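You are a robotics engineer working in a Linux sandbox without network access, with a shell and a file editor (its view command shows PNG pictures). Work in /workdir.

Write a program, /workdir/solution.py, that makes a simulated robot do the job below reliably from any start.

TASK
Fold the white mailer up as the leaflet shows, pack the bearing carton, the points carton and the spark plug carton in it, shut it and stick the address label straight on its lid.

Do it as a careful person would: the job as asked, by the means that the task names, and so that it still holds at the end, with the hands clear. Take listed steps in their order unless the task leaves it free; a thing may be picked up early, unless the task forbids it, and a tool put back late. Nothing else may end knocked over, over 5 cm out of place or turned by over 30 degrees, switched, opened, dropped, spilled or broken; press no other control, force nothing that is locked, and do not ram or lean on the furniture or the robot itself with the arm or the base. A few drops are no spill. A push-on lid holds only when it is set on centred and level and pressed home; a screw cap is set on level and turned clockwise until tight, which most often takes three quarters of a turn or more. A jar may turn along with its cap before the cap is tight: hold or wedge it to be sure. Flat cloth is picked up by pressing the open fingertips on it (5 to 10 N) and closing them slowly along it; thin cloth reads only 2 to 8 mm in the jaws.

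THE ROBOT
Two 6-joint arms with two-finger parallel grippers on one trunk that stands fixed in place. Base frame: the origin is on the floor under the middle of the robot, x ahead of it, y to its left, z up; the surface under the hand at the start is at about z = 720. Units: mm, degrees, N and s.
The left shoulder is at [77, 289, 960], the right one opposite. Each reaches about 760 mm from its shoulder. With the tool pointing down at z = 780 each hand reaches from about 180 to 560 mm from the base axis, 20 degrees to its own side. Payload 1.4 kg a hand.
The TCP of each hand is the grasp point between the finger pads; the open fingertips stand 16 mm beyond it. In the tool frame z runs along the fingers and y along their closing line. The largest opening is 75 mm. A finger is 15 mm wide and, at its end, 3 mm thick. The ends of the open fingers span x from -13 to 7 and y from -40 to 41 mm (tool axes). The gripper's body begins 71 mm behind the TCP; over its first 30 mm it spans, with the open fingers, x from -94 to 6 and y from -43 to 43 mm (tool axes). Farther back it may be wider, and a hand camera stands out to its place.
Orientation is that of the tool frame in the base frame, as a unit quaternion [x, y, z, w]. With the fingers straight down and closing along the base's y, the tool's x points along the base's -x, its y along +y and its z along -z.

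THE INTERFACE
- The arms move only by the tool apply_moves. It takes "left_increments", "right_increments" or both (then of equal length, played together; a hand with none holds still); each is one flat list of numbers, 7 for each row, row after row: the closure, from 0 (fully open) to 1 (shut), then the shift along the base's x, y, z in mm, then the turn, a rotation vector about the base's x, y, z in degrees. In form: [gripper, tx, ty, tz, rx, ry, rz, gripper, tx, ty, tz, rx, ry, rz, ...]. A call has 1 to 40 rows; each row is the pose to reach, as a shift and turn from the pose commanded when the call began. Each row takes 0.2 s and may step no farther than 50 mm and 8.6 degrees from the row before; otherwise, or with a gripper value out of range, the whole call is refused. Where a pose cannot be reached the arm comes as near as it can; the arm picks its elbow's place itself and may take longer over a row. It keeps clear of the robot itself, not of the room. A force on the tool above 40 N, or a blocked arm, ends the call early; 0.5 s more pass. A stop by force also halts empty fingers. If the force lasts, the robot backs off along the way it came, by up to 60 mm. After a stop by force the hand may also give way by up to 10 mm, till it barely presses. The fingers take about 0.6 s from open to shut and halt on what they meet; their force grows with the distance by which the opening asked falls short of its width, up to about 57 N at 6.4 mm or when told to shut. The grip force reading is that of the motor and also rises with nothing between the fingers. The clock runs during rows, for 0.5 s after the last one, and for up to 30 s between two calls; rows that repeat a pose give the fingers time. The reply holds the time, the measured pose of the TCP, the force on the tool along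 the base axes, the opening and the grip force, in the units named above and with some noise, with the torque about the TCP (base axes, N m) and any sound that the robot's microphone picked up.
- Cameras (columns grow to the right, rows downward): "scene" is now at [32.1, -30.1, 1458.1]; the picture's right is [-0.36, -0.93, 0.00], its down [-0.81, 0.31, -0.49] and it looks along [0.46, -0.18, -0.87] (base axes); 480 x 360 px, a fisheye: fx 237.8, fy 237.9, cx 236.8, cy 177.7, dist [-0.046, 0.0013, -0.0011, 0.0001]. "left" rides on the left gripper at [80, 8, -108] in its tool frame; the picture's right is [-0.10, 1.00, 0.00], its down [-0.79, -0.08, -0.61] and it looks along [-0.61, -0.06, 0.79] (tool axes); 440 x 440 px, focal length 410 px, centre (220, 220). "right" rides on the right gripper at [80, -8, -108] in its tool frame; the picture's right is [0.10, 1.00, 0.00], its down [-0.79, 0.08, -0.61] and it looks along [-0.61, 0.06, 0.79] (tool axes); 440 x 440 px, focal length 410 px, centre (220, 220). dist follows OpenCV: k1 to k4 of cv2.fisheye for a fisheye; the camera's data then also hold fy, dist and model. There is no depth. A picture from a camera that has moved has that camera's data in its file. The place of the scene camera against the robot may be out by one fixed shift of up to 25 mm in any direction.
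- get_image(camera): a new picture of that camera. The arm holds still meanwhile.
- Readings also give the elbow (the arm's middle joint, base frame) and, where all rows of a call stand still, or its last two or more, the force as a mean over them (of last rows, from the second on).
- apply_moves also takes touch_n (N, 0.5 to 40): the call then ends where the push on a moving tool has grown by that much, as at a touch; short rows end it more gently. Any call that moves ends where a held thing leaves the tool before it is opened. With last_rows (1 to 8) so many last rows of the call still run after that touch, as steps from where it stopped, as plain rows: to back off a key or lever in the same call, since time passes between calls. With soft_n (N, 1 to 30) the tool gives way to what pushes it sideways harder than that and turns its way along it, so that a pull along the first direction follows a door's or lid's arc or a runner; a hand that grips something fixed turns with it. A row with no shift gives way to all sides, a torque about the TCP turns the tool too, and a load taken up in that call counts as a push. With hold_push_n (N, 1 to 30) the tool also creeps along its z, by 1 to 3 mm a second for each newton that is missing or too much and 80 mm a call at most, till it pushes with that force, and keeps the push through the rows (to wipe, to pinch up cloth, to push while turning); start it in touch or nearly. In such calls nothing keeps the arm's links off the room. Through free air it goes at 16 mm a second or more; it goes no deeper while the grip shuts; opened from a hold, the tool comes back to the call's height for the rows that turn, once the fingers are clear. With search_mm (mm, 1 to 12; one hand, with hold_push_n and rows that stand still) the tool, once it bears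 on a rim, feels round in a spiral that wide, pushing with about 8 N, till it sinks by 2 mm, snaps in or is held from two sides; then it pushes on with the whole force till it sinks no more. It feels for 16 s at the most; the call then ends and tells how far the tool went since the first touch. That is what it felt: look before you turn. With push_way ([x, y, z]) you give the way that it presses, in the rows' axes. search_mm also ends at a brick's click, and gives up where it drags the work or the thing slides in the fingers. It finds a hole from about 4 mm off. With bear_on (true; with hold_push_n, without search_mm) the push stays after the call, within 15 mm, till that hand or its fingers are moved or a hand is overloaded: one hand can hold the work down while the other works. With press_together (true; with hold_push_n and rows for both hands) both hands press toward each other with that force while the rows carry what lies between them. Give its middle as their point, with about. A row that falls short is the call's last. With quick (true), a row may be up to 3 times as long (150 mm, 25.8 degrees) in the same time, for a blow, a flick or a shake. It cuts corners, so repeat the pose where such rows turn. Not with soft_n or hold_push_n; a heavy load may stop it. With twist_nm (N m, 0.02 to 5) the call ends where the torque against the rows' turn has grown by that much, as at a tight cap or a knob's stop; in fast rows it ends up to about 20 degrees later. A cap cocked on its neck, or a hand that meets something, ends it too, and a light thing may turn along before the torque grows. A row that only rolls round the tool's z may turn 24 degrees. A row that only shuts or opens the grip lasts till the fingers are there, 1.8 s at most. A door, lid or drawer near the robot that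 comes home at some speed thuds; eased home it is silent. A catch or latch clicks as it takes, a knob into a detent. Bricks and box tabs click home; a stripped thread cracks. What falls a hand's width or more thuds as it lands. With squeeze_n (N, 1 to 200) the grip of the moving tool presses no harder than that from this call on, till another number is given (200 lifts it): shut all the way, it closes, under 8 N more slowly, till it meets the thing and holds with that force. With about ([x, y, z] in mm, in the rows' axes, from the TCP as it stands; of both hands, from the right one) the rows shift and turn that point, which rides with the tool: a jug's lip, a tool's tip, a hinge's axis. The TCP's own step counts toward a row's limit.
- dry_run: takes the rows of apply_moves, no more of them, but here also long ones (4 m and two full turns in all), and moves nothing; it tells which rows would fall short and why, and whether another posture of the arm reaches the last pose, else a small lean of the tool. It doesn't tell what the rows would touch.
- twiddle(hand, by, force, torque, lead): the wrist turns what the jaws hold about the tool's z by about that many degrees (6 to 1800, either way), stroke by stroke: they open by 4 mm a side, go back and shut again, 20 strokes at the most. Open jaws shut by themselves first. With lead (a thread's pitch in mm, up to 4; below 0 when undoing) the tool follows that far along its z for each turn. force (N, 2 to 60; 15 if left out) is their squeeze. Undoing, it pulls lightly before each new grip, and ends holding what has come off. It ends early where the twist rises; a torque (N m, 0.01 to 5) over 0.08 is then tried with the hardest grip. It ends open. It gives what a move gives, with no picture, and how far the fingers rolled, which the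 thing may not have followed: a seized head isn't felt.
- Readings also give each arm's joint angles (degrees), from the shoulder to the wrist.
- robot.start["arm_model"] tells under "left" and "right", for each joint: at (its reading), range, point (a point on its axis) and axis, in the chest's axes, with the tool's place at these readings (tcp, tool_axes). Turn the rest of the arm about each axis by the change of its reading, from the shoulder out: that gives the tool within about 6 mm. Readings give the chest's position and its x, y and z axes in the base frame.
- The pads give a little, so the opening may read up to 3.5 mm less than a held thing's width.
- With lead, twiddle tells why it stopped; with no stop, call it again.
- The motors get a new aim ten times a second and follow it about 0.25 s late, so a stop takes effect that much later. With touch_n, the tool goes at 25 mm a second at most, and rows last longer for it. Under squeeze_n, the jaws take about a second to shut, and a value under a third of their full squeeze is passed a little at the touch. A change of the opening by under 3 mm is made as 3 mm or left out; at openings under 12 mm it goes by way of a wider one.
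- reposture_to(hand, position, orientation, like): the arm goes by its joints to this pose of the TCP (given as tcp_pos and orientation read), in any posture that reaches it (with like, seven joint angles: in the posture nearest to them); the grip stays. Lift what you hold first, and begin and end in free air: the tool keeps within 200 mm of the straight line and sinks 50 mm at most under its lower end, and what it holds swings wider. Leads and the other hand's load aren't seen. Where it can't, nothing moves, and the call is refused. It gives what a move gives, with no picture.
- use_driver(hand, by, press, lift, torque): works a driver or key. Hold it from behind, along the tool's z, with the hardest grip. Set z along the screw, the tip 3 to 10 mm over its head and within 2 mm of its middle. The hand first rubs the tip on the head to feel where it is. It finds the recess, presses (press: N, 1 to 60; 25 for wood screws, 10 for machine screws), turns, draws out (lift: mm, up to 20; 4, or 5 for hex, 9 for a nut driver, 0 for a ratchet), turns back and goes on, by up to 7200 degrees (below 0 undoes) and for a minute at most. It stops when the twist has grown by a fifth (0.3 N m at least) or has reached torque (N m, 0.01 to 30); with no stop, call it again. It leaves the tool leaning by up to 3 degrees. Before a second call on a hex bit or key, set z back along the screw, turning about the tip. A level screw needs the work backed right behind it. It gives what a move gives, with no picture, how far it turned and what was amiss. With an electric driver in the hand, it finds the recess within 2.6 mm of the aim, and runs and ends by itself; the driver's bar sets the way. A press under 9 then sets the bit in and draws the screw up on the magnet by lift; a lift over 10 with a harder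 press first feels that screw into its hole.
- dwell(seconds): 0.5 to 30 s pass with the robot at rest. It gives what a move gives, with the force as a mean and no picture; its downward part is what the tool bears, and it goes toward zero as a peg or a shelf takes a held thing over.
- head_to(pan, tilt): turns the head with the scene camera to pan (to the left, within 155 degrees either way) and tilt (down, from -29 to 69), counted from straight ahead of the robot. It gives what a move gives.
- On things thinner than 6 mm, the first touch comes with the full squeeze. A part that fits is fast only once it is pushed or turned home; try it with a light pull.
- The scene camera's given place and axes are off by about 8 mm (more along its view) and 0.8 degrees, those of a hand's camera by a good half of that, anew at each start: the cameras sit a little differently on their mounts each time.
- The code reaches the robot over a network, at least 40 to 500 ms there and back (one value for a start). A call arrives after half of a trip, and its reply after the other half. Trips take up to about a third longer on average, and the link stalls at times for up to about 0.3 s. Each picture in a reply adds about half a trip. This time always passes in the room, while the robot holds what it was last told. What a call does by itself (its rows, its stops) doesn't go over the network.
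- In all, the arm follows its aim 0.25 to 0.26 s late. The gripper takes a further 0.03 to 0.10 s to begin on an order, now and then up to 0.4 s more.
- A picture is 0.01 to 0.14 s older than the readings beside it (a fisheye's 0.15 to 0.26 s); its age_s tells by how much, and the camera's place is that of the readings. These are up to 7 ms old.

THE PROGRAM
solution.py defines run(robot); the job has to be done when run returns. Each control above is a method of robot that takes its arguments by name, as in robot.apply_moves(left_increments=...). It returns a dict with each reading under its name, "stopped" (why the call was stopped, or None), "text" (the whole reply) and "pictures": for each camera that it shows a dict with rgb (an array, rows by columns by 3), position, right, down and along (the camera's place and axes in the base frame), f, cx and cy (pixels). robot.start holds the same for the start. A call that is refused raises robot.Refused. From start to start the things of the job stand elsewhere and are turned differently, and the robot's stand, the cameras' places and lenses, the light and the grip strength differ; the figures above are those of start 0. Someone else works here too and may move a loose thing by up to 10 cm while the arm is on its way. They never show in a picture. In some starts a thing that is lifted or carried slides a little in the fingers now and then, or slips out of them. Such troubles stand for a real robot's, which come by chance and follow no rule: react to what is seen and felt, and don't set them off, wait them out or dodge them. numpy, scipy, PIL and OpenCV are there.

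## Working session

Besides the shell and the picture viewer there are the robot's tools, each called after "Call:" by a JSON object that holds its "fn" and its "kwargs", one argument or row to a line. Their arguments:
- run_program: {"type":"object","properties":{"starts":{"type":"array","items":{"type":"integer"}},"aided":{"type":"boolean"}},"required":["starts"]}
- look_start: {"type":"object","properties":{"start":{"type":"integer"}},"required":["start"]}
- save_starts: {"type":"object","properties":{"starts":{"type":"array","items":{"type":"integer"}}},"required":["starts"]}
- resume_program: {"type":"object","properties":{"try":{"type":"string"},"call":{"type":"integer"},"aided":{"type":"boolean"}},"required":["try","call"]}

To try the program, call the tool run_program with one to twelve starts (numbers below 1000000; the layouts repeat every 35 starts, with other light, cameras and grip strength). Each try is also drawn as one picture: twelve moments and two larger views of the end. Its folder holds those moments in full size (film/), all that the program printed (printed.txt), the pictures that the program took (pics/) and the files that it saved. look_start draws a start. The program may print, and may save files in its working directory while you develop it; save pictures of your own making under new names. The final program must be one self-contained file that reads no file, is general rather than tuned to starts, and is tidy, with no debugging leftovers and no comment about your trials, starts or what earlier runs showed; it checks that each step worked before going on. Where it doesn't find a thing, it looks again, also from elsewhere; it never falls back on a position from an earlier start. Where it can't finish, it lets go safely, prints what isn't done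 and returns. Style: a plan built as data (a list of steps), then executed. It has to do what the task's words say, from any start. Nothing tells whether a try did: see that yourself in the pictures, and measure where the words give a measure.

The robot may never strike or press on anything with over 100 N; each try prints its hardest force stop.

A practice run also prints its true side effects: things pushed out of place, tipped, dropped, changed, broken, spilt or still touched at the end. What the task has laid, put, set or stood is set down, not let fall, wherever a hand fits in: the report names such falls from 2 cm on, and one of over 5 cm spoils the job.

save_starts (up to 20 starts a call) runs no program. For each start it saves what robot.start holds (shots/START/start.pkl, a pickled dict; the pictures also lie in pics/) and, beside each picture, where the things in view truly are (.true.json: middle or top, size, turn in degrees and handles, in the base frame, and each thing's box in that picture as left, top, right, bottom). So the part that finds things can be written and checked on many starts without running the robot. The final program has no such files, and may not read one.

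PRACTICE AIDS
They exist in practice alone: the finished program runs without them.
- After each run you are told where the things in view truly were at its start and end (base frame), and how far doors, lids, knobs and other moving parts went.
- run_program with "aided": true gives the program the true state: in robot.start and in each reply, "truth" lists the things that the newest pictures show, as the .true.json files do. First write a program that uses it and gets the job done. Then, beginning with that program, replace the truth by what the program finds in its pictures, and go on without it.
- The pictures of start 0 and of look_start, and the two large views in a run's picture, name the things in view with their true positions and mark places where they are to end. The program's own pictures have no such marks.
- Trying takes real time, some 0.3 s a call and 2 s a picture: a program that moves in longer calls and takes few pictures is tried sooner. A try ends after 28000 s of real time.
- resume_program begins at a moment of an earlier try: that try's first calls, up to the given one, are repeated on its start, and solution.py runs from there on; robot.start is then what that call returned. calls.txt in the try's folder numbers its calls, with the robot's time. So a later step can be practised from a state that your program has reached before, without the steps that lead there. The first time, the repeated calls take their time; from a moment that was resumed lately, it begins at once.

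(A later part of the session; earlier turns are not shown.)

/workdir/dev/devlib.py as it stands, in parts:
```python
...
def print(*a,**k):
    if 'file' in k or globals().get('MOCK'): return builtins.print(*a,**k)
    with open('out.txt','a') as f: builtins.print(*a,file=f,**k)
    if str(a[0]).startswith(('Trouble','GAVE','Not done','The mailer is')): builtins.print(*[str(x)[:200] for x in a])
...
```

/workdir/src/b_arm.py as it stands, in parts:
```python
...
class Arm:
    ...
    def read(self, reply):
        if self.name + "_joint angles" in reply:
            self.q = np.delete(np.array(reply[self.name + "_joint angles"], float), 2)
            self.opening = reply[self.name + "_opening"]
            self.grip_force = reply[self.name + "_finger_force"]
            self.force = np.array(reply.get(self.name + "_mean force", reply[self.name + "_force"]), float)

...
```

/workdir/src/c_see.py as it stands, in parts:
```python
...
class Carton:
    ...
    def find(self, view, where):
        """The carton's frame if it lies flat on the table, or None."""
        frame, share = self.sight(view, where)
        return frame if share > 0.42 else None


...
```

View /workdir/v/a.png

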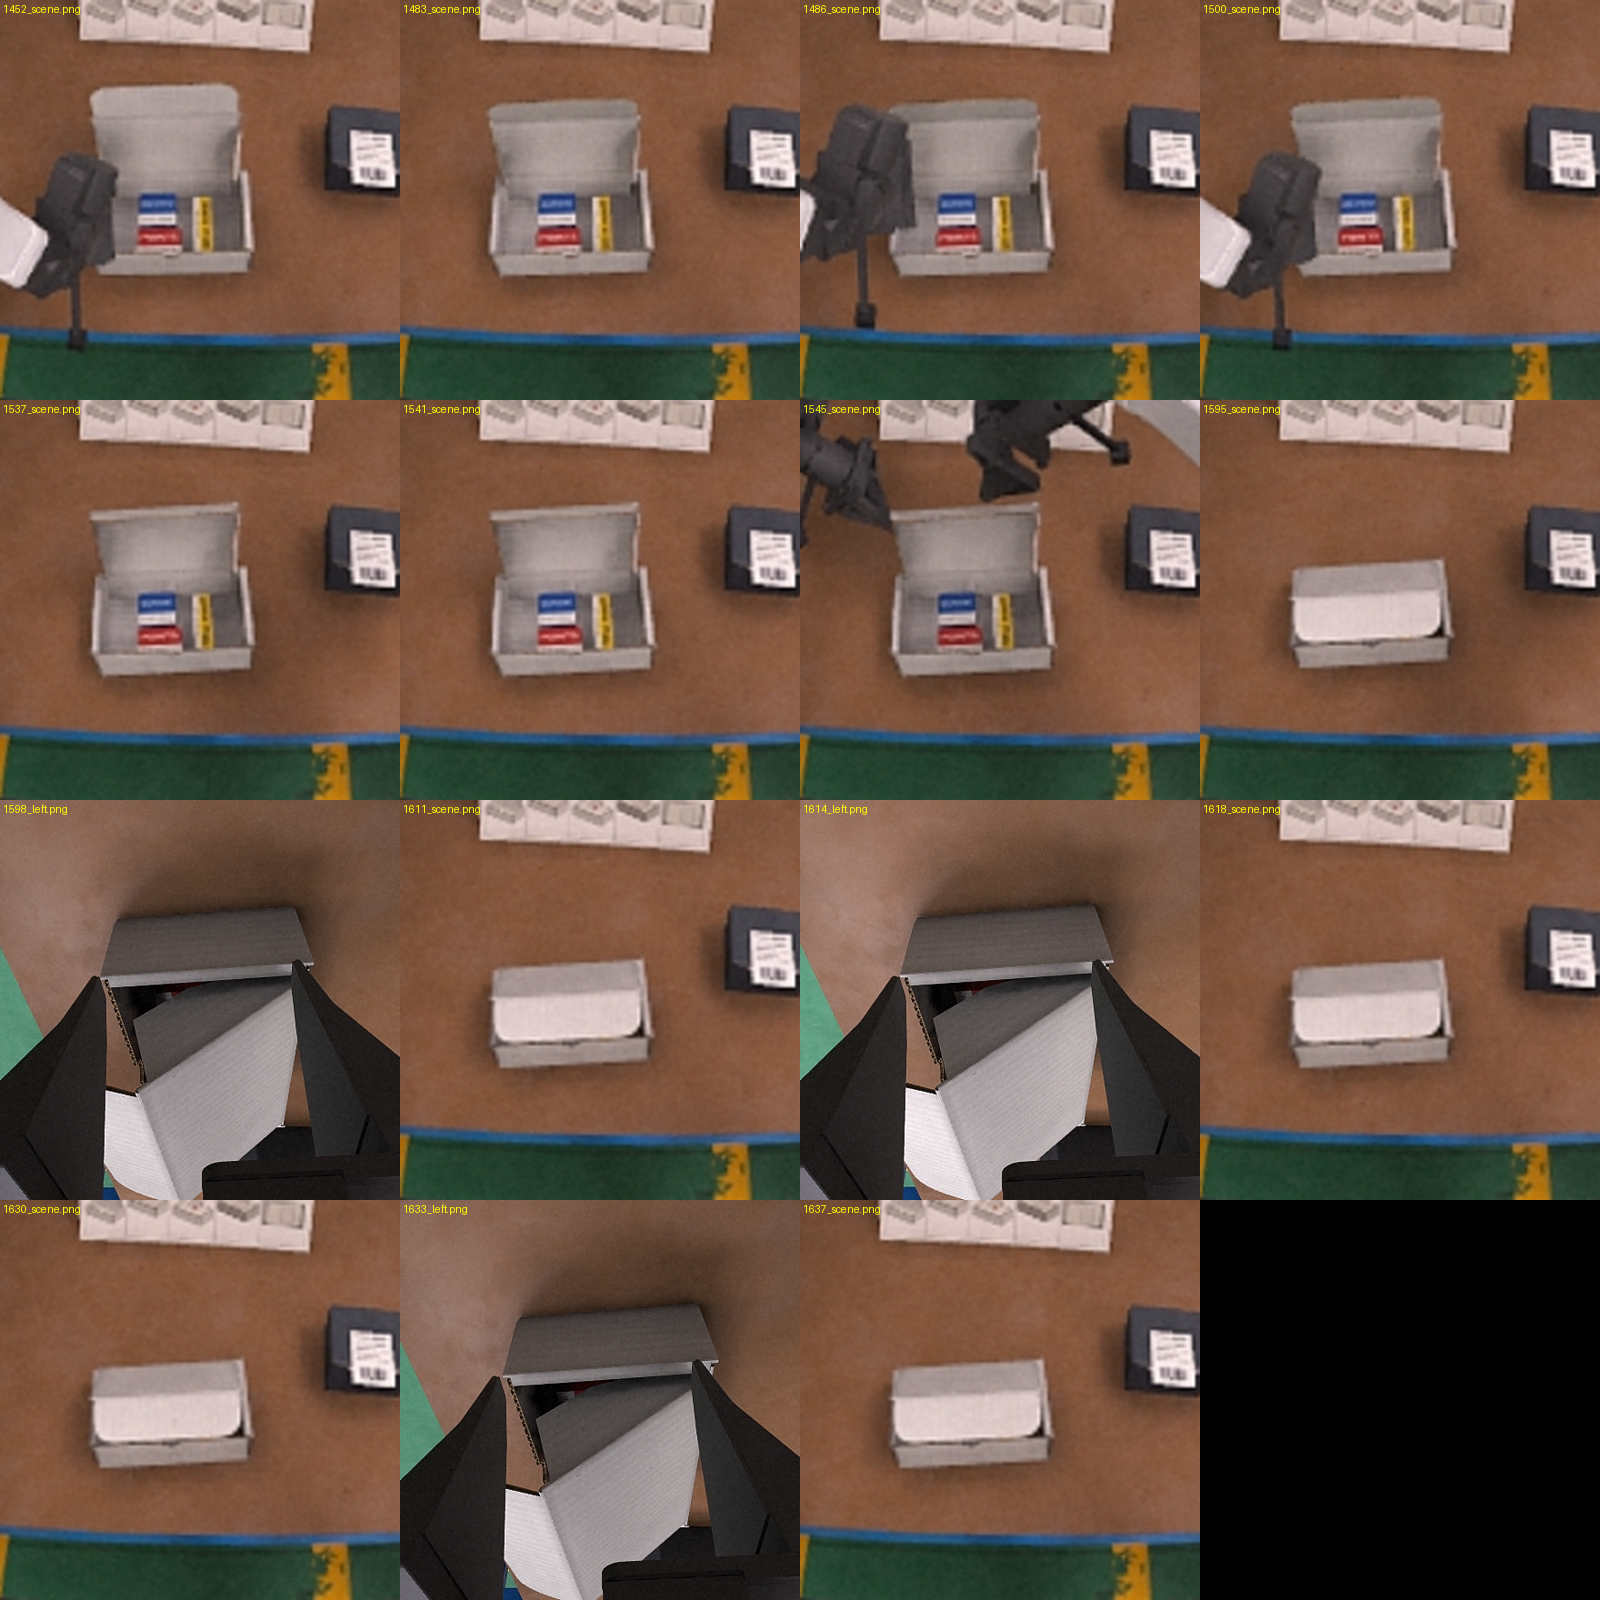

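```bash
cd /workdir && W=200 dev/o.sh 111 141 18 20 | cut -c1-200; cat dev/o.sh; grep -n "def brief" -A32 dev/devlib.py
```

```text
== 18 fold the tuck in
[1635] at [433 17] -89.0 share 0.90 err [-5.9 -0.3 1 ]
[1638] at [433 17] -89.0 share 0.93 err [-6.1 0.1 1 ] LbE=104/90
[1649] at [434 17] -89.1 share 0.94 err [-5.4 0.2 0.9] LbE=104/90
[1663] pinched r [66.4 29 200.5] F[-0.3 2.9 -0.1] w2 g51 fW=90 Llidwing=103 lid=11 Rlidwing=103 tuck=3 [439,17,722] -90
[1676] turned r [64.9 93.2 178.9] F[1.5 -2.8 0.9] w2 g51 fW=90 Llidwing=103 lid=-14 Rlidwing=103 tuck=98 [443,18,722] -88
[1680] let go r [77.3 14.6 241.9] F[-0.9 1.8 0.4] w24 g0 bW=89 fW=90 Llidwing=103 Rlidwing=103 tuck=56 [443,18,721] -88
[1688] at [437 17] -88.0 share 0.86 err [-5.6 -0.7 -0 ] RfE=83/90 Rtop=77/89
== 19 shut the lid
[1692] at [437 17] -87.9 share 0.89 err [-5.6 -0.9 0.1]
[1696] at [437 17] -88.1 share 0.86 err [-5.8 -1 -0.1] LbE=104/90 tuck=47/56
[1706] before r [-24.5 68.5 219.8] F[-1 2.1 -0.3] w58 g0 bW=89 fW=90 Llidwing=103 lid=-1 tuck=56 [443,18,721] -88
[1707] t58 r [-24.2 68 208 ] F[-1.3 3.4 1 ] w58 g0 bW=89 fW=90 Llidwing=103 lid=0 tuck=59 [443,18,721] -88
[1708] t60 r [-23.5 56 205 ] F[0 3.2 1.6] w58 g0 bW=90 fW=90 Llidwing=103 lid=4 tuck=58 [443,18,721] -88
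[1710] t62 r [-22.8 42.8 201 ] F[-1.1 2.6 2.1] w58 g0 bW=91 fW=90 Llidwing=103 lid=8 tuck=61 [443,18,721] -88
[1711] t66 r [-22.4 35.5 197.8] F[-0.5 3.2 2.4] w58 g0 bW=91 fW=90 Llidwing=103 lid=10 tuck=68 [443,18,721] -88
[1712] t71 r [-22.3 23.6 187.2] F[-1.2 2.4 1.1] w58 g0 bW=91 fW=90 Llidwing=103 lid=14 tuck=78 [443,18,721] -88
[1713] t77 r [-23.4 24.7 183.7] F[2.4 -1.4 1.4] w58 g0 bW=91 fW=90 Llidwing=103 lid=12 tuck=81 [443,18,721] -88
[1714] t83 r [-21.8 24.8 177.2] F[0.6 -2 2.2] w58 g0 bW=91 fW=90 Llidwing=103 lid=14 tuck=86 [443,18,721] -88
[1715] t89 r [-21.8 19.7 168.2] F[0.8 -3.3 1.7] w55 g0 bW=91 fW=90 Llidwing=103 lid=16 tuck=92 [443,18,721] -88
[1716] t95 r [-21.3 20.3 163.4] F[1 -3.7 2.9] w55 g0 bW=91 fW=90 Llidwing=103 lid=17 tuck=95 [443,18,721] -88
[1717] t101 r [-21.4 18.9 158.5] F[1.8 -3.4 2.3] w51 g0 bW=91 fW=90 Llidwing=103 lid=17 tuck=101 [443,18,721] -88
[1718] t107 r [-22.2 20.4 154.8] F[2.6 -3.5 4.3] w48 g0 bW=91 fW=90 Llidwing=103 lid=16 tuck=108 [443,18,721] -88
[1720] t113 r [-22.4 22.2 150.6] F[1.4 -2.5 4.1] w45 g1 bW=91 fW=90 Llidwing=103 lid=16 tuck=115 [443,18,721] -88
[1722] t113 r [-21.9 21.8 149.5] F[2.4 -4.2 5.7] w45 g0 bW=91 fW=90 Llidwing=103 lid=16 tuck=115 [443,18,721] -88
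[1726] backed l [-28.6 68.2 42.4] F[0.2 4.2 -0.9] w0 g35 bW=91 fW=90 Llidwing=103 lid=18 tuck=115 [442,18,721] -88
[1726] r [-24.3 19.1 155.1] F[2.1 -3.8 5.2] w34 g9 
[1727] a20 r [-26.2 10.6 152 ] F[-0.5 1.7 8.6] w34 g9 bW=91 fW=90 Llidwing=103 lid=22 tuck=115 [442,18,721] -88
[1728] a27 r [-24.4 1.5 145.5] F[-1.7 -0.3 7.7] w34 g8 bW=91 fW=90 Llidwing=103 lid=28 tuck=115 [442,18,721] -88
[1729] a33 r [-23.7 -7.8 137.5] F[-0.1 -1.5 8.2] w34 g9 bW=91 fW=90 Llidwing=103 lid=35 tuck=115 [442,18,721] -88
[1730] a40 r [-23.4 -16.3 128.7] F[-0.6 -2.9 6.5] w34 g8 bW=91 fW=90 Llidwing=103 lid=42 tuck=115 [442,18,721] -88
[1731] a46 r [-23.6 -23.7 119.6] F[-0 -3.7 5.8] w34 g8 bW=91 fW=90 Llidwing=103 lid=48 tuck=115 [442,18,721] -88
[1732] a53 r [-23.1 -29.6 109.3] F[-0.7 -4.6 4.7] w34 g8 bW=91 fW=90 Llidwing=103 lid=54 tuck=115 [442,18,721] -88
[1733] a59 r [-22.7 -34.5 98.6] F[-0.5 -5.6 5.3] w34 g8 bW=91 fW=90 Llidwing=103 lid=61 tuck=115 [443,18,721] -88
[1735] a66 r [-22 -37.7 87.1] F[-0.3 -6.8 4.8] w34 g7 bW=91 fW=90 Llidwing=103 lid=67 tuck=115 [443,18,721] -88
[1738] turned r [-24.2 -37.5 92.4] F[0.6 -2.5 2.9] w34 g6 bW=91 fW=90 Llidwing=103 lid=69 tuck=103 [443,18,721] -89
[1739] p70 r [-21.3 -47.3 85.4] F[-1.4 2.1 -0.2] w67 g0 bW=91 fW=90 Llidwing=103 lid=71 tuck=102 [443,18,721] -89
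[1740] p74 r [-22.3 -49.2 80.5] F[-0.7 3.4 3.2] w67 g0 bW=91 fW=90 Llidwing=103 lid=74 tuck=101 [443,18,721] -89
[1742] p78 r [-21.8 -51.2 75.2] F[0.9 2.4 3.2] w67 g1 bW=91 fW=90 Llidwing=103 lid=77 tuck=100 [442,18,721] -88
[1743] p83 r [-21.6 -59.8 63.6] F[0.7 1.1 2.5] w67 g1 fW=89 Llidwing=103 lid=86 tuck=94 [441,18,721] -88
[1744] p88 r [-21.4 -59.7 56 ] F[0.5 1.7 3.5] w67 g1 fW=89 Llidwing=103 lid=90 tuck=89 [441,18,721] -88
[1745] p90 r [-21.7 -59.7 54.3] F[1.3 -0 5.3] w67 g1 fW=89 Llidwing=103 lid=91 tuck=89 [441,18,721] -88
[1750] at [435 17] -87.7 share 0.93 err [-5.6 -1.2 0.3] lid=85/91 Rtop=77/89 tuck=95/89
[1750] at [435 18] -87.6 share 0.93 err [-5.5 0.5 0.4] Rin=100/90 Rtop=80/89
[1754] lid seen at 92 l [-149.1 0.2 119 ] F[-1.3 -2.1 -0.1] w75 g0 LWtop=83 lid=91 RWtop=89 tuck=89 
== 20 press the lid home
[1757] at [436 18] -87.6 share 0.93 Rin=100/90 Rtop=80/89
[1760] at [436 18] -87.8 share 0.92 Rin=100/90 Rtop=80/89
[1769] home r [27.3 -40 60.1] F[-0.4 0.1 12.6] w0 g40 lid=91 tuck=88 
[1773] at [436 19] -87.7 share 0.93 Rin=100/90 lid=41/91 Rtop=80/89 tuck=65/88
[1777] lid seen at 98 l [-150.6 -1.3 118.8] F[-1.2 -2.1 -0.1] w75 g0 LWtop=83 lid=91 RWtop=89 tuck=88 
#!/bin/bash
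# o.sh run start firststep [laststep]
awk -v a=$3 -v b=${4:-99} '/^== /{k=$2} k>=a && k<=b' /workdir/runs/$1_start$2/out.txt | grep -v -E "^CHECK|^   (load|lean|prise lean)" | sed -E 's/ [0-9:]{8} \{.*//; s/np.float[0-9]*//g; s/  +/ /g; s/\[ /[/g; s/\. / /g; s/\.\]/]/g' | cut -c1-${W:-170}
59:def brief(job,label,arm,cam,*keys,wait=0):
60-    if wait: job.rig.wait()
61-    for c in cam.split():
62-        r=job.rig.call('get_image',camera=c); cv2.imwrite('s_%03d_%s_%s.png'%(job.rig.robot.n,label.replace(' ','_'),c),r['pictures'][c]['rgb'][...,::-1])
63-    print(f'[{job.rig.robot.n}]',label,where(job,arm),'g%.0f'%arm.grip_force,*[w for w in angles(job).split() if w.split('=')[0] in keys],angles(job).partition('|')[2].replace(', ',',').replace('yaw ','').replace(' tilt 0','') if keys else '')
64-_wait=Rig.wait
65-def _logged(s,seconds=0.5):
66-    _wait(s,seconds)
67-    if isinstance(s.robot,Spy):
68-        with open('log.txt','a') as f:
69-            for a in s.arms: print(a.side,*a.aim,*a.q,*a.force,*s.robot.last[a.name+'_wrist_torque'],file=f)
70-Rig.wait=_logged
71-import re
72-def dry(job,arm,tips):
73-    origin=chain(arm.side,arm.aim)[0]; flat=[]
74-    for T in tips:
75-        T=T@inv(TIP); flat+=[1-arm.width/OPEN,*(T[:3,3]-origin[:3,3]),*rotvec(T@inv(origin))]
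76-    return job.rig.robot.dry_run(**{arm.name+'_increments':[float(v) for v in flat]})
77-def finger(T,toward,width):
78-    return T@shift(0,-np.sign(T[:3,1]@toward)*(width/2+2),0)
79-def seen_tip(job,arm):
80-    v=job.look(arm); f,info,share=match_blank(v,job.frame,6)
81-    return inv(f)@arm.tip_at(arm.q),share
82-def now(job,name): return job.rig.robot.truth.get('white mailer '+name,{}).get('now',np.nan)
83-def quick_carry(job,arm,src,dst,width,z=6):
84-    rig=job.rig; best=None
85-    for k in (0,90,180,270):
86-        for lean in (0,15,30,40):
87-            G=rz(k)@tool((0,0,z+5*sin(lean)),(sin(lean),0,-cos(lean)),(-1,0,0)); room=min(arm.solve(P@shift(z=h)@G)[1] for P in (src,dst) for h in (0,80))-lean/3
88-            if best is None or room>best[0]: best=room,G
89-    G=best[1]; rig.swing({arm:src@shift(z=90)@G}); rig.move({arm:[Way(src@shift(z=30)@G,width=75)]}); rig.settle(arm); rig.move({arm:[src@G]},60)
90-    rig.send({arm:[(arm.aim,0)]},squeeze_n=8); rig.move({arm:[src@shift(z=60)@G,dst@shift(z=60)@G,dst@shift(z=10)@G]}); rig.move({arm:[dst@G]},30); rig.send({arm:[(arm.aim,75)]},squeeze_n=200); rig.move({arm:[dst@shift(z=90)@G]})
91-def true_frame(job):
```

```bash
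cd /workdir && cat src/b_arm.py
```

```text
# ---------------------------------------------------------------- arms

JOINT_RANGE = np.array([[-148, 173], [-88, 118], [28, 175], [-88, 88], [2, 178], [-118, 118]], float)
FRICTION = np.array([0.28, 1.08, 0.68, 0.6, 0.62, 0.62])     # how far each joint trails its aim
STIFFNESS = np.array([80.0, 80.0, 80.0, 10.0, 10.0, 10.0])   # N m / rad
YIELD = 0.6                                                  # the share of the sag that a push causes too
OPEN = 75.0
TIP = shift(1, 0, 16)                                        # between the fingertips, from the TCP
FLANGE = shift(166.3, 0, -44) @ ry(90)
MOST_GIVE = 112.0                                            # an arm that gives way farther counts as blocked
MOST_LEAN = 25.0                                             # off a wanted pose that is out of reach
HAND = ((1, 2, 11, 6), (-2, 3, 0, 10), (-8, 6, -15, 16), (-14, 13, -38, 21), (-48, 13, -46, 20),     # x, y, z, radius
        (-14, 28, -71, 27), (-44, 28, -71, 27), (-75, 28, -71, 27), (-44, 0, -105, 33), (-44, 0, -135, 33), (-44, 0, -170, 36),
        (10, 0, -123, 11), (32, 0, -123, 11), (54, 0, -123, 11), (88, 8, -118, 21))

# What an arm's readings are off by, and how far that may be: joint zeros, sag under the arm's own
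# weight, the place and lean of its foot, and the seat of its camera.
ZERO, SAG, FOOT, MOUNT, GEAR = slice(0, 6), slice(6, 12), slice(12, 18), slice(18, 24), slice(24, 30)
ARM_MEAN = np.r_[np.zeros(6), 0, 0.07, 0.15, 1.0, 2.0, 0.5, np.zeros(4), -1.0, 0, np.zeros(12)]
ARM_SPREAD = np.r_[1.5, 1.5, 1.5, 3, 3, 3, 0.01, 0.05, 0.15, 0.5, 0.8, 0.5, 8, 5, 4, 0.5, 0.6, 0.01,
                   6, 4, 8, 0.6, 0.6, 0.6, 0.4, 0.2, 0.3, 0.3, 0.5, 0.1]


def chain(side, q):
    """The TCP's pose, and a point on each joint's axis and that axis, for the joint angles q."""
    links = ((shift(60, 300 * side, 960), 2, -side, q[0]), (shift(20), 1, 1, q[1]),
             (shift(z=264), 1, 1, q[2] - 90), (shift(245, 0, 60), 1, 1, q[3]),
             (shift(74), 2, side, q[4] - 90), (np.eye(4), 0, -side, q[5]))
    T, points, axes = np.eye(4), [], []
    for link, axis, sign, angle in links:
        T = T @ link @ turn(axis, sign * angle)
        points.append(T[:3, 3])
        axes.append(sign * T[:3, axis])
    return T @ FLANGE, np.array(points), np.array(axes)


def joints_for(side, T):
    """The joint angles for a TCP pose, and the room left to the nearest limit (below 0: out of reach)."""
    wrist = apply(T, [-44, 0, -166.3]) - [60, 300 * side, 960]
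    swing = np.degrees(np.arctan2(wrist[1], wrist[0]))
    z, wrist = rotate(rz(-swing), [T[:3, 2], wrist])
    q5 = 90 + side * np.degrees(np.arcsin(np.clip(z[1], -1, 1)))
    pitch = wrap(np.degrees(np.arctan2(-z[2], z[0])) - 90) + 90
    x, y = wrist[0] - 20 - 74 * cos(pitch), wrist[2] + 74 * sin(pitch)
    upper, fore, span = 264.0, np.hypot(245, 60), np.hypot(x, y)
    bend = np.arccos(np.clip((span ** 2 - upper ** 2 - fore ** 2) / (2 * upper * fore), -1, 1))
    q2 = np.degrees(np.arctan2(x, y) - np.arctan2(fore * np.sin(bend), upper + fore * np.cos(bend)))
    q3 = np.degrees(bend + np.arctan2(60, 245))
    roll = inv(rz(swing) @ ry(pitch) @ rz(side * (q5 - 90))) @ T @ ry(-90)
    q = np.array([-side * swing, q2, q3, pitch - q2 - q3 + 90, q5,
                  -side * np.degrees(np.arctan2(roll[2, 1], roll[1, 1]))])
    return q, min((q - JOINT_RANGE[:, 0]).min(), (JOINT_RANGE[:, 1] - q).min(), upper + fore - span)


def off_deck(side, q):
    """The room that the wrist, the camera and the open fingers have to the deck that stands out from the robot's trunk."""
    (x, _, z), *parts = apply(chain(side, q)[0], [(-44, 0, -166.3), (95, 0, -118), *product((-86, 0), (-58, 58), [-52])])
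    return np.array([max(x - 205, z - 975), *(max(x - 176, z - 920, 790 - z) for x, _, z in parts)]) / 2


def pose_of(position, *axes):
    T = shift(*position)
    u, _, v = np.linalg.svd(np.array(axes, float).T)
    T[:3, :3] = u @ v
    return T


class Arm:
    """One arm: its readings, what it was last told, and where its fingertips truly are."""

    def __init__(self, name, reply):
        self.name, self.side = name, 1 if name == "left" else -1
        self.errors = ARM_MEAN.copy()
        self.read(reply)
        picture = reply["pictures"][name]
        self.lens = inv(chain(self.side, self.q)[0]) @ pose_of(
            picture["position"], picture["right"], picture["down"], picture["along"])
        self.aim = self.q.copy()        # the joint angles last commanded
        self.lead = np.zeros(6)         # the part of the aim that overcomes the joints' friction
        self.goal = self.q.copy()       # the readings wanted
        self.push = np.zeros(6)         # the force and the torque (N mm) wanted at the fingertips
        self.extra = np.zeros(3)        # the part of that force that keeps them on their path
        self.width = min(self.opening, OPEN)
        self.load = 0.0                 # how far what it holds stands out from the fingertips
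        self.adrift = False             # whether a stop, or a row that fell short, has left the aim unsure

    def read(self, reply):
        if self.name + "_joint angles" in reply:
            self.q = np.delete(np.array(reply[self.name + "_joint angles"], float), 2)
            self.opening = reply[self.name + "_opening"]
            self.grip_force = reply[self.name + "_finger_force"]
            self.force = np.array(reply.get(self.name + "_mean force", reply[self.name + "_force"]), float)

    def bent(self, q, errors):
        """How far the links stand from the readings q."""
        T, points, axes = chain(self.side, q)
        weights = ((8.0, apply(T, [-35, 0, -120]), 6), (10.0, (points[2] + points[3]) / 2, 3), (5.0, points[3], 3))
        load = sum((np.arange(6) < reach) * (axes * np.cross(at - points, -newtons * UP)).sum(1)
                   for newtons, at, reach in weights) / 1000
        return errors[ZERO] + errors[SAG] * load + errors[GEAR] * (q - [30, 25, 90, 50, 90, 0]) / 60

    def foot(self, errors):
        shoulder = shift(60, 300 * self.side, 960)
        return shoulder @ nudge(errors[FOOT]) @ inv(shoulder)

    def tcp(self, q, errors):
        return self.foot(errors) @ chain(self.side, q + self.bent(q, errors))[0]

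    def camera(self, q, errors):
        return self.tcp(q, errors) @ self.lens @ nudge(errors[MOUNT])

    def tip_at(self, q):
        return self.tcp(q, self.errors) @ TIP

    @property
    def tip(self):
        torque = np.radians(self.aim - self.lead - self.q) * STIFFNESS
        return self.tip_at(self.q - YIELD * self.errors[SAG] * torque)

    @property
    def wanted(self):
        return self.tip_at(self.goal)

    def exact(self, tip):
        """The readings at which the fingertips truly have this pose, and the room left to the limits and the trunk."""
        true, room = joints_for(self.side, inv(self.foot(self.errors)) @ tip @ inv(TIP))
        q = true - self.bent(true - self.errors[ZERO], self.errors)
        q = true - self.bent(q, self.errors)
        return q, min(room, (q - JOINT_RANGE[:, 0]).min(), (JOINT_RANGE[:, 1] - q).min(), *off_deck(self.side, q))

    def room(self, *tips):
        return min(self.exact(tip)[1] for tip in tips)

    def solve(self, tip, push=np.zeros(6)):
        """The readings that bring the fingertips to this pose or, with the least lean, to its place."""
        q, room = self.exact(tip)
        give = self.give(q, push)
        low, high = JOINT_RANGE[:, 0] + 3 - np.minimum(give, 0), JOINT_RANGE[:, 1] - 3 - np.maximum(give, 0)
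        on_deck = lambda q: np.minimum(off_deck(self.side, q + give) - 3, 0)
        if room > 3 and (low < q).all() and (q < high).all() and not on_deck(q).any():
            return q

        def misses(q):
            T = self.tip_at(q)
            return np.r_[(T - tip)[:3, 3], 0.15 * rotvec(T @ inv(tip)), on_deck(q)]

        fit = least_squares(misses, np.clip(q, low + 0.1, high - 0.1), bounds=(low, high), ftol=1e-3, max_nfev=15)
        if np.linalg.norm(fit.fun) > 0.15 * MOST_LEAN:
            raise Failed("the %s hand can't reach %s" % (self.name, tip[:3, 3].round()))
        #@ LEANS.append((self.name,np.linalg.norm(fit.fun)/0.15))
        return fit.x

    def body(self, q, width):
        """Balls that cover the arm and its hand: their middles and radii."""
        T, points, axes = chain(self.side, q + self.bent(q, self.errors))
        hand = np.array([(x, y * s + width / 2 * s * (z > -60), z, r) for x, y, z, r in HAND for s in (-1, 1)])
        fore = points[3] - points[2]
        crook = points[2] + 0.057 * fore + 0.231 * np.cross(fore, axes[2])
        links = [np.linspace((*a, r), (*b, r), count) for a, b, r, count in (
            (points[1], points[2], 42, 8), (crook, points[3], 38, 9), (points[3], points[4], 38, 3),
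            (points[4], points[4] + 66 * self.side * axes[4], 38, 3))]
        balls = np.vstack([np.c_[apply(T, hand[:, :3]), hand[:, 3]], *links])
        return apply(self.foot(self.errors), balls[:, :3]), balls[:, 3]

    def give(self, q, push):
        """How far the joints' aim has to lie beyond q for the fingertips to push with this force and torque."""
        T, points, axes = chain(self.side, q)
        torque = (axes * (np.cross((T @ TIP)[:3, 3] - points, push[:3]) + push[3:])).sum(1) / 1000
        return np.degrees(torque / STIFFNESS) + YIELD * self.errors[SAG] * torque

    def stride(self, begin, end):
        return gap(chain(self.side, begin)[0], chain(self.side, end)[0])

    def increments(self, rows):
        """Rows of (joint aims, opening) as apply_moves takes them."""
        origin, flat = chain(self.side, self.aim)[0], []
        for aim, width in rows:
            T = chain(self.side, aim)[0]
            flat += [1 - width / OPEN, *(T[:3, 3] - origin[:3, 3]), *rotvec(T @ inv(origin))]
        return [float(v) for v in flat]

    def fall_short(self, before, report):
        """A row that is out of reach leaves the aim on the way to it from the row before. Gives the distance left."""
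        missing = np.array(re.search(r"short by ([\d.]+) mm and ([\d.]+)", report).groups(), float)
        share = missing @ (1, 3) / max(np.dot(self.stride(before, self.aim), (1, 3)), 1e-6)
        self.aim, self.adrift = self.aim + min(share, 1) * (before - self.aim), True
        return missing @ (1, 3)

    def softness(self):
        """How far the fingertips give way, in mm for each newton, as a 3 x 3 matrix."""
        return np.array([self.tip_at(self.goal + self.give(self.goal, push))[:3, 3] - self.wanted[:3, 3]
                         for push in np.eye(6)[:3]]).T


class Way:
    """A stretch of one hand's motion: where it ends, and its opening and push there.

    Along the direction loose, Rig.follow lets the push alone rule.
    """

    def __init__(self, tip=None, width=None, push=None, joints=None, loose=(0, 0, 0)):
        self.tip, self.width, self.joints, self.loose = tip, width, joints, np.array(loose, float)
        self.push = None if push is None else np.r_[push, np.zeros(6 - len(push))]

    def placed(self, frame, side):
        """This Way, given in frame, in the base frame; for side -1 its mirror image."""
        T = frame @ np.diag([side, 1, 1, 1])
        tip = None if self.tip is None else T @ self.tip @ np.diag([1, side, 1, 1])
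        push = None if self.push is None else np.r_[rotate(T, self.push[:3]), side * rotate(T, self.push[3:])]
        return Way(tip, self.width, push, self.joints, rotate(T, self.loose))


def as_way(step):
    return step if isinstance(step, Way) else Way(step)


SLACK = Way(push=(0, 0, 0))


class Rig:
    """The robot's two arms, moved so that the true fingertips follow given paths."""

    def __init__(self, robot):
        self.robot = robot
        self.left, self.right = Arm("left", robot.start), Arm("right", robot.start)
        self.arms = (self.left, self.right)
        self.heard, self.calls = "", 0
        self.jolts = []                 # the counts of calls at the last stops by force

    def call(self, control, **arguments):
        self.calls += 1
        reply = getattr(self.robot, control)(**arguments)
        for arm in self.arms:
            arm.read(reply)
        self.heard += str(reply.get("heard") or "")
        return reply

    def wait(self, seconds=0.5):
        self.resume(self.call("dwell", seconds=seconds)["stopped"])

    def send(self, aims, **options):
        """Plays rows of (joint aims, opening) for one or both arms."""
        arms, rows = list(aims), list(zip(*aims.values()))
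        while rows:
            played = [(0, [(arm.aim, arm.width) for arm in arms])]          # each with the count of rows done by then
            for number, row in enumerate(rows):
                last = played[-1][1]
                size = max(max(np.divide(arm.stride(a[0], b[0]), (45, 7.5))) for arm, a, b in zip(arms, last, row))
                played += [(number + (s == 1), [(a[0] + s * (b[0] - a[0]), b[1]) for a, b in zip(last, row)])
                           for s in np.linspace(0, 1, int(size) + 2)[1:]]
            played = played[:41]
            reply = self.call("apply_moves", **options, **{
                arm.name + "_increments": arm.increments([row[k] for _, row in played[1:]]) for k, arm in enumerate(arms)})
            short = {arm: reply[key] for arm in arms for key in reply if key.startswith(arm.name + " hand out of reach")}
            ended = re.search(r"row (\d+)", reply["stopped"] or "".join(short.values()))
            played = played[:1 + int(ended.group(1))] if ended else played
            for arm, end in zip(arms, played[-1][1]):
                arm.aim, arm.width = end
            self.resume(reply["stopped"])
            for arm, report in () if reply["stopped"] else short.items():
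                if arm.fall_short(played[-2][1][arms.index(arm)][0], report) > (60 if arm.push.any() else 22):
                    raise Failed("a pose is out of reach: " + report)
            rows = rows[max(played[-1][0], bool(short)):]

    def resume(self, stop):
        """A stop makes both arms slack. After a passing jolt, they take up their aims again, gently."""
        if stop:
            #@ print('   stop dev',*[(a.name[0],a.aim-a.q,np.round(gap(a.tip_at(a.aim),a.tip_at(a.q))),a.q.round()) for a in self.arms])
            aims = {arm: [(q, arm.width) for q in np.linspace(arm.q, arm.aim, 8)[1:]] for arm in self.arms}
            for arm in self.arms:
                arm.aim, arm.adrift = arm.q.copy(), True
            if "left the tool" not in stop:
                self.jolts = [call for call in self.jolts if call > self.calls - 8] + [self.calls]
                if "blocked" in stop or len(self.jolts) > 2:
                    raise Failed("a move was cut short: " + stop)
            self.send(aims)

    def anchor(self, arm):
        """Gives a free hand its pose outright, so that its aim is sure again."""
        T = chain(arm.side, arm.goal)[0]
        self.call("reposture_to", hand=arm.name, position=T[:3, 3].tolist(), like=np.insert(arm.goal, 2, 0).tolist(),
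                  orientation=Rotation.from_matrix(T[:3, :3]).as_quat().tolist())
        arm.aim, arm.lead, arm.adrift = arm.goal, np.zeros(6), False

    def grip(self, arm, width, squeeze=200):
        self.send({arm: [(arm.aim, width)]}, squeeze_n=squeeze)
        self.wait()

    def move(self, paths, speed=120.0, **options):
        """Moves one or both hands through lists of Ways, stretch by stretch in step."""
        paths = {arm: list(map(as_way, ways)) for arm, ways in paths.items()}
        aims = {arm: [] for arm in paths}
        state = {arm: (arm.goal, arm.width, arm.push, arm.lead) for arm in paths}
        for k in range(max(map(len, paths.values()))):
            ways = {arm: ways[k] if k < len(ways) else Way() for arm, ways in paths.items()}
            count = max(self.rows_for(arm, state[arm], way, speed) for arm, way in ways.items())
            for arm, way in ways.items():
                q0, width0, push0, lead = state[arm]
                width = width0 if way.width is None else way.width
                push = push0 if way.push is None else way.push
                q, begin = q0, arm.tip_at(q0)
                notches = max(1, abs(width - width0) // 3.2)            # the jaws make no smaller steps
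                for s in np.arange(1, count + 1) / count:
                    last, pushing = q, push0 + s * (push - push0)
                    if way.joints is not None:
                        q = q0 + s * (way.joints - q0)
                    else:
                        q = arm.solve(begin if way.tip is None else blend(begin, way.tip, s), pushing)
                    lead, give = np.clip(lead + 12 * (q - last), -FRICTION, FRICTION), arm.give(q, pushing)
                    #@ LOADS.append((arm.name,round(np.abs(give[3:]).max(),1),round(np.abs(give[:3]).max(),1)))
                    aims[arm].append((q + lead + give, width0 + np.floor(s * notches) / notches * (width - width0)))
                state[arm] = q, width, push, lead
        for arm in paths:
            arm.goal, _, arm.push, arm.lead = state[arm]
            arm.extra = arm.extra * arm.push.any()
        self.send(aims, **options)

    def follow(self, paths, most=6.0, speed=80.0, **options):
        """As move, but with up to so many newtons more, where the work holds the fingertips off their path."""
        for k in range(max(map(len, paths.values()))):
            step = {}
            for arm, ways in paths.items():
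                way = as_way(ways[min(k, len(ways) - 1)])
                firm = np.eye(3) - np.outer(way.loose, way.loose)
                extra = firm @ (arm.extra + 0.8 * np.linalg.solve(
                    firm @ arm.softness() @ firm + np.eye(3), (arm.wanted - arm.tip)[:3, 3]))
                arm.extra = extra * min(1.0, most / max(np.linalg.norm(extra), 1e-6))
                step[arm] = [Way(way.tip, way.width, np.r_[arm.extra, 0, 0, 0] + (0 if way.push is None else way.push))]
            self.move(step, speed, **options)

    @staticmethod
    def rows_for(arm, state, way, speed):
        q0, width, push, _ = state
        begin = arm.tip_at(q0)
        end = way.tip if way.tip is not None else begin if way.joints is None else arm.tip_at(way.joints)
        distance, angle = gap(begin, end)
        swing = np.abs(arm.exact(end)[0] - q0).max()
        rows = max(distance / (0.2 * speed), max(angle, swing) / min(0.05 * speed, 5.0))
        if way.joints is not None:
            rows = max(rows, np.abs(way.joints - q0)[:3].sum() / (0.025 * speed))
        if way.width is not None:
            rows = max(rows, abs(way.width - width) / (0.4 * speed))
        if way.push is not None:
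            rows = max(rows, np.linalg.norm((way.push - push) / [2, 2, 2, 150, 150, 150]))
        return max(1, int(np.ceil(rows)))

    def settle(self, *arms, within=0.8, tries=4):
        """Trims the aim of free hands till the readings are the wanted ones."""
        for _ in range(tries):
            self.wait()
            aims = {}
            for arm in arms:
                distance, angle = gap(arm.tip, arm.wanted)
                if distance > within or angle > within:
                    miss = arm.goal - arm.q
                    onward = np.sign(miss) == np.sign(arm.lead)
                    trimmed = np.where(onward, arm.lead + miss, np.sign(miss) * 0.85 * FRICTION)
                    arm.lead = np.where(np.abs(miss) > 0.12, np.clip(trimmed, -3, 3), arm.lead)
                    aims[arm] = [(arm.goal + arm.lead + arm.give(arm.goal, arm.push), arm.width)]
            if not aims:
                return
            self.send(aims)
```

```bash
cd /workdir && for f in runs/1[01][0-9]_start*/out.txt runs/09[5-9]_start*/out.txt; do if grep -q " a66 " $f; then echo -n "$(basename $(dirname $f)) "; python3 - $f <<'E'
import sys,re
t=open(sys.argv[1]).read()
o=[]
for k in ('t113','a20','a53','a66','turned','p70','p74','p83'):
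    m=re.findall(r'\] %s r\s+\[([^\]]*)\].*?g(\d+).*? lid=(-?\d+).*?tuck=(-?\d+)'%k,t[t.find('== 19'):])
    if m:
        m=m[0]; o.append('%s %s/%s'%(k,m[2],m[3])+(' g'+m[1]+' ['+' '.join('%.0f'%float(v) for v in m[0].split())+']' if k in('a66','p70') else ''))
print(' | '.join(o))
E
fi; done; sed -n 1310,1357p runs/112_start1047/calls.txt | awk '{printf "%s:%s:%s ", $1,$2,substr($4,1,2)}'; echo; grep -n "" runs/112_start1037/calls.txt | sed -n 1490,1560p | awk '{printf "%s:%s:%s ", $1,$2,substr($4,1,2)}'
```

```text
103_start10 t113 10/115 | a20 24/115 | a53 53/115 | a66 68/115 g4 [-22 -37 87] | turned 69/105
103_start23 t113 13/115 | a20 25/115 | a53 57/115 | a66 71/115 g3 [-14 -35 84] | turned 71/104
103_start24 t113 11/115 | a20 22/115 | a53 55/115 | a66 68/115 g6 [-24 -38 85] | turned 69/103
103_start33 t113 11/115 | a20 20/115 | a53 59/115 | a66 74/115 g5 [-6 -36 76] | turned 74/105
104_start11 t113 16/112 | a20 27/115 | a53 56/115 | a66 69/115 g4 [-25 -37 86] | turned 70/104 | p70 72/102 g0 [-14 -48 82] | p74 74/101 | p83 85/94
104_start19 t113 18/115 | a20 21/116 | a53 53/116 | a66 65/115 g6 [-20 -37 88] | turned 70/103 | p70 73/102 g1 [-17 -50 82] | p74 75/101 | p83 87/92
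104_start22 t113 20/115 | a20 22/115 | a53 55/115 | a66 69/115 g8 [-19 -37 85] | turned 71/102 | p70 77/100 g0 [-19 -51 78] | p74 80/98 | p83 85/94
104_start23 t113 11/115 | a20 21/115 | a53 54/115 | a66 77/115 g6 [-5 -36 74] | turned 77/100 | p70 79/99 g1 [-7 -53 76] | p74 82/97 | p83 87/92
104_start26 t113 17/115 | a20 19/115 | a53 52/115 | a66 67/115 g5 [-25 -38 89] | turned 68/103 | p70 71/102 g0 [-26 -53 85] | p74 74/101 | p83 82/97
104_start28 t113 16/115 | a20 21/116 | a53 53/116 | a66 65/116 g16 [-22 -36 89] | turned 67/104 | p70 66/103 g1 [-22 -44 92] | p74 68/103 | p83 85/94
104_start31 t113 15/115 | a20 20/116 | a53 53/116 | a66 66/116 g11 [-20 -39 86] | turned 69/103 | p70 72/102 g1 [-20 -51 83] | p74 75/101 | p83 84/95
104_start32 t113 20/115 | a20 24/115 | a53 57/115 | a66 71/107 g2 [-21 -38 82] | turned 68/103 | p70 71/102 g1 [-21 -49 84] | p74 73/102 | p83 83/96
105_start35 t113 17/115 | a20 20/116 | a53 53/115 | a66 67/115 g8 [-26 -36 88] | turned 69/103 | p70 71/102 g0 [-22 -51 85] | p74 74/101 | p83 84/95
105_start46 t113 11/112 | a20 37/115 | a53 58/115 | a66 71/115 g3 [-20 -36 87] | turned 71/103 | p70 72/102 g0 [-16 -49 82] | p74 75/101 | p83 85/94
105_start50 t113 11/115 | a20 25/115 | a53 56/115 | a66 69/115 g4 [-20 -38 86] | turned 70/103 | p70 73/102 g0 [-17 -47 84] | p74 76/100 | p83 85/94
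105_start58 t113 20/115 | a20 22/116 | a53 54/115 | a66 65/115 g4 [-28 -37 91] | turned 66/104 | p70 64/103 g0 [-22 -40 92] | p74 66/103 | p83 84/95
105_start61 t113 12/115 | a20 25/115 | a53 57/115 | a66 69/115 g2 [-22 -39 85] | turned 69/103 | p70 70/103 g0 [-20 -44 86] | p74 71/102 | p83 84/95
105_start62 t113 18/115 | a20 21/116 | a53 54/116 | a66 64/115 g8 [-27 -35 91] | turned 65/104 | p70 68/103 g0 [-23 -49 90] | p74 70/102 | p83 84/95
105_start64 t113 9/115 | a20 24/115 | a53 57/115 | a66 71/115 g3 [-19 -37 83] | turned 72/104 | p70 74/101 g0 [-15 -47 82] | p74 76/100 | p83 87/93
105_start65 t113 17/115 | a20 25/115 | a53 55/115 | a66 68/115 g3 [-20 -37 88] | turned 70/103 | p70 72/102 g0 [-18 -45 86] | p74 75/101 | p83 85/94
105_start66 t113 19/115 | a20 22/116 | a53 52/115 | a66 64/115 g4 [-30 -37 91] | turned 66/104 | p70 64/103 g1 [-26 -41 93] | p74 69/103 | p83 86/93
108_start104 t113 -6/-2 | a20 3/-6 | a53 20/13 | a66 16/41 g5 [-23 24 163] | turned 6/29 | p70 12/21 g4 [-29 14 161] | p74 79/27 | p83 87/24
108_start36 t113 18/114 | a20 24/115 | a53 58/115 | a66 71/115 g3 [-21 -36 83] | turned 71/105 | p70 74/101 g1 [-16 -45 82] | p74 77/100 | p83 87/93
108_start37 t113 9/115 | a20 20/116 | a53 53/115 | a66 67/115 g9 [-23 -38 89] | turned 70/103 | p70 72/102 g0 [-21 -53 84] | p74 75/101 | p83 83/96
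108_start38 t113 11/115 | a20 20/115 | a53 56/115 | a66 71/115 g6 [-24 -41 84] | turned 70/109 | p70 73/102 g1 [-16 -48 83] | p74 76/100 | p83 86/93
108_start39 t113 13/115 | a20 19/115 | a53 58/115 | a66 72/115 g6 [-20 -41 82] | turned 72/102 | p70 76/100 g0 [-15 -50 80] | p74 78/99 | p83 85/94
108_start40 t113 -6/-2 | a20 3/-7 | a53 22/11 | a66 18/38 g5 [-23 21 160] | turned 12/25 | p70 15/18 g2 [-30 11 161] | p74 74/26 | p83 87/24
108_start41 t113 11/115 | a20 19/115 | a53 57/115 | a66 71/115 g4 [-18 -39 83] | turned 73/102 | p70 75/101 g0 [-14 -48 80] | p74 78/100 | p83 86/94
108_start42 t113 -6/-2 | a20 2/-6 | a53 22/12 | a66 21/36 g5 [-20 19 160] | turned 20/21
108_start43 t113 17/115 | a20 21/116 | a53 52/116 | a66 63/115 g7 [-26 -36 93] | turned 67/104 | p70 65/103 g1 [-25 -42 92] | p74 71/102 | p83 85/94
108_start44 t113 11/115 | a20 22/116 | a53 56/115 | a66 69/115 g4 [-23 -37 86] | turned 69/105 | p70 71/102 g0 [-14 -46 84] | p74 74/102 | p83 86/94
108_start80 t113 -6/-2 | a20 2/-5 | a53 19/14 | a66 16/38 g5 [-19 24 160] | turned 6/27 | p70 12/19 g4 [-25 15 158] | p74 88/14 | p83 89/10
108_start87 t113 11/115 | a20 21/115 | a53 54/115 | a66 71/115 g6 [-19 -37 84] | turned 72/104 | p70 75/101 g0 [-13 -50 79] | p74 78/99 | p83 86/93
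109_start115 t113 10/115 | a20 28/115 | a53 56/115 | a66 70/115 g3 [-20 -37 86] | turned 70/105 | p70 72/102 g1 [-15 -48 84] | p74 74/101 | p83 85/95
109_start48 t113 19/115 | a20 26/115 | a53 55/115 | a66 67/115 g3 [-24 -36 88] | turned 68/104 | p70 67/103 g1 [-22 -42 90] | p74 70/103 | p83 85/94
109_start51 t113 10/115 | a20 27/115 | a53 58/115 | a66 71/115 g3 [-23 -40 84] | turned 71/103 | p70 74/101 g0 [-19 -49 82] | p74 77/100 | p83 85/94
109_start53 t113 19/115 | a20 21/116 | a53 53/116 | a66 65/115 g2 [-29 -36 91] | turned 66/104 | p70 64/103 g0 [-25 -42 93] | p74 66/103 | p83 84/95
109_start55 t113 17/115 | a20 18/116 | a53 58/115 | a66 71/115 g4 [-20 -40 80] | turned 68/103 | p70 72/102 g0 [-25 -49 83] | p74 73/102 | p83 81/97
109_start56 t113 19/115 | a20 24/116 | a53 55/115 | a66 68/115 g6 [-25 -38 86] | turned 69/104 | p70 72/102 g0 [-18 -49 82] | p74 74/101 | p83 84/95
109_start59 t113 19/115 | a20 25/115 | a53 58/115 | a66 70/115 g3 [-22 -40 86] | turned 68/104 | p70 70/102 g0 [-19 -46 86] | p74 72/102 | p83 83/96
109_start60 t113 17/115 | a20 29/115 | a53 63/115 | a66 75/115 g2 [-22 -38 76] | turned 77/103 | p70 81/98 g1 [-19 -52 72] | p74 83/96 | p83 91/89
109_start68 t113 19/115 | a20 21/115 | a53 54/115 | a66 67/115 g5 [-24 -38 87] | turned 69/104 | p70 74/101 g0 [-18 -47 82] | p74 76/100 | p83 85/94
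111_start140 t113 10/115 | a20 21/115 | a53 53/115 | a66 68/115 g7 [-23 -40 86] | turned 71/104 | p70 73/102 g0 [-17 -49 81] | p74 75/101 | p83 86/93
111_start141 t113 16/115 | a20 22/115 | a53 54/115 | a66 67/115 g7 [-22 -38 87] | turned 69/103 | p70 71/102 g0 [-21 -47 85] | p74 74/101 | p83 86/94
111_start142 t113 12/115 | a20 22/115 | a53 55/115 | a66 67/115 g5 [-25 -38 87] | turned 70/103 | p70 73/102 g1 [-16 -48 82] | p74 75/101 | p83 86/93
111_start143 t113 10/115 | a20 23/115 | a53 56/115 | a66 71/115 g5 [-18 -39 84] | turned 72/102 | p70 74/101 g0 [-15 -50 81] | p74 77/100 | p83 85/94
111_start144 t113 12/115 | a20 21/115 | a53 54/115 | a66 68/115 g8 [-20 -39 87] | turned 70/103 | p70 71/102 g1 [-23 -46 85] | p74 73/102 | p83 84/95
111_start145 t113 14/115 | a20 23/116 | a53 55/115 | a66 67/115 g9 [-20 -37 86] | turned 67/104 | p70 65/103 g0 [-21 -41 92] | p74 71/102 | p83 87/93
111_start146 t113 11/115 | a20 25/115 | a53 57/115 | a66 70/115 g3 [-15 -35 84] | turned 71/102 | p70 74/102 g0 [-14 -46 82] | p74 76/101 | p83 85/95
111_start147 t113 17/115 | a20 21/116 | a53 54/116 | a66 66/116 g11 [-24 -36 90] | turned 69/103 | p70 70/103 g1 [-20 -46 86] | p74 73/102 | p83 88/92
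111_start148 t113 12/115 | a20 29/115 | a53 57/115 | a66 71/115 g4 [-16 -36 84] | turned 73/102 | p70 75/101 g0 [-15 -52 81] | p74 77/100 | p83 85/94
111_start149 t113 18/115 | a20 22/115 | a53 54/115 | a66 67/115 g6 [-25 -38 87] | turned 70/103 | p70 72/102 g1 [-17 -49 83] | p74 74/101 | p83 85/94
111_start151 t113 19/112 | a20 28/115 | a53 60/115 | a66 73/115 g3 [-23 -36 82] | turned 76/100 | p70 79/99 g0 [-15 -50 75] | p74 81/97 | p83 90/90
111_start155 t113 18/115 | a20 21/116 | a53 50/115 | a66 65/115 g2 [-30 -36 92] | turned 66/104 | p70 64/103 g1 [-22 -40 92] | p74 66/103 | p83 84/95
096_start21 t113 12/115 | a20 23/115 | a53 55/115 | a66 69/115 g3 [-8 -34 84] | turned 72/102
1310:2350.3:ap 1311:2351.5:dw 1312:2351.7:ge 1313:2353.3:ap 1314:2354.5:dw 1315:2355.4:ap 1316:2356.6:dw 1317:2357.4:ap 1318:2358.6:dw 1319:2359.4:ap 1320:2360.6:dw 1321:2361.5:ap 1322:2362.4:ap 1323:2363.6:ap 1324:2364.7:ap 1325:2365.8:ap 1326:2366.7:ap 1327:2367.8:ap 1328:2368.9:ap 1329:2370.7:ap 1330:2372.2:ap 1331:2373.9:ap 1332:2376.4:ap 1333:2378.7:ap 1334:2380.5:ap 1335:2383.2:ap 1336:2384.1:ap 1337:2385.3:dw 1338:2386.4:ap 1339:2388.5:ap 1340:2390.1:ap 1341:2391.6:ap 1342:2392.9:ap 1343:2394.1:ap 1344:2395.4:ap 1345:2396.7:ap 1346:2399.8:ap 1347:2402.1:ap 1348:2403.9:ap 1349:2405.7:ap 1350:2408.0:ap 1351:2410.4:ap 1352:2411.3:re 1353:2416.6:ap 1354:2417.5:re 1355:2425.0:ap 1356:2426.2:dw 1357:2426.4:ge 
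1490:1490:2544.7:ap 1491:1491:2552.1:ap 1492:1492:2553.2:dw 1493:1493:2553.3:ge 1494:1494:2554.7:ap 1495:1495:2555.8:dw 1496:1496:2556.5:ap 1497:1497:2557.6:dw 1498:1498:2558.4:ap 1499:1499:2559.5:dw 1500:1500:2560.3:ap 1501:1501:2561.4:dw 1502:1502:2562.2:ap 1503:1503:2563.2:ap 1504:1504:2564.4:ap 1505:1505:2565.4:ap 1506:1506:2566.6:ap 1507:1507:2567.5:ap 1508:1508:2568.5:ap 1509:1509:2569.5:ap 1510:1510:2571.2:ap 1511:1511:2572.7:ap 1512:1512:2574.3:ap 1513:1513:2576.6:ap 1514:1514:2578.8:ap 1515:1515:2580.6:ap 1516:1516:2583.0:ap 1517:1517:2584.2:ap 1518:1518:2585.2:dw 1519:1519:2587.0:ap 1520:1520:2588.8:ap 1521:1521:2590.4:ap 1522:1522:2591.8:ap 1523:1523:2593.5:ap 1524:1524:2595.5:ap 1525:1525:2597.2:ap 1526:1526:2599.2:ap 1527:1527:2600.4:ap 1528:1528:2601.6:ap 1529:1529:2604.7:ap 1530:1530:2606.9:ap 1531:1531:2608.1:ap 1532:1532:2609.1:ap 1533:1533:2610.2:ap 1534:1534:2611.2:ap 1535:1535:2612.2:ap 1536:1536:2613.0:ap 1537:1537:2616.2:ap 1538:1538:2617.0:re 1539:1539:2622.7:ap 1540:1540:2623.5:re 1541:1541:2630.3:ap 1542:1542:2631.4:dw 1543:1543:2631.5:ge 1544:1544:2637.1:ap 1545:1545:2638.2:dw 1546:1546:2638.3:ge 1547:1547:2643.7:ap 1548:1548:2644.4:ap 1549:1549:2645.2:ap 1550:1550:2646.2:ap 1551:1551:2647.4:dw 1552:1552:2649.6:ap 1553:1553:2652.6:ap 1554:1554:2653.5:ap 1555:1555:2654.6:dw 1556:1556:2657.0:ap 1557:1557:2659.0:ap 1558:1558:2660.1:dw 1559:1559:2660.2:ge 1560:1560:2667.1:ap 
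```

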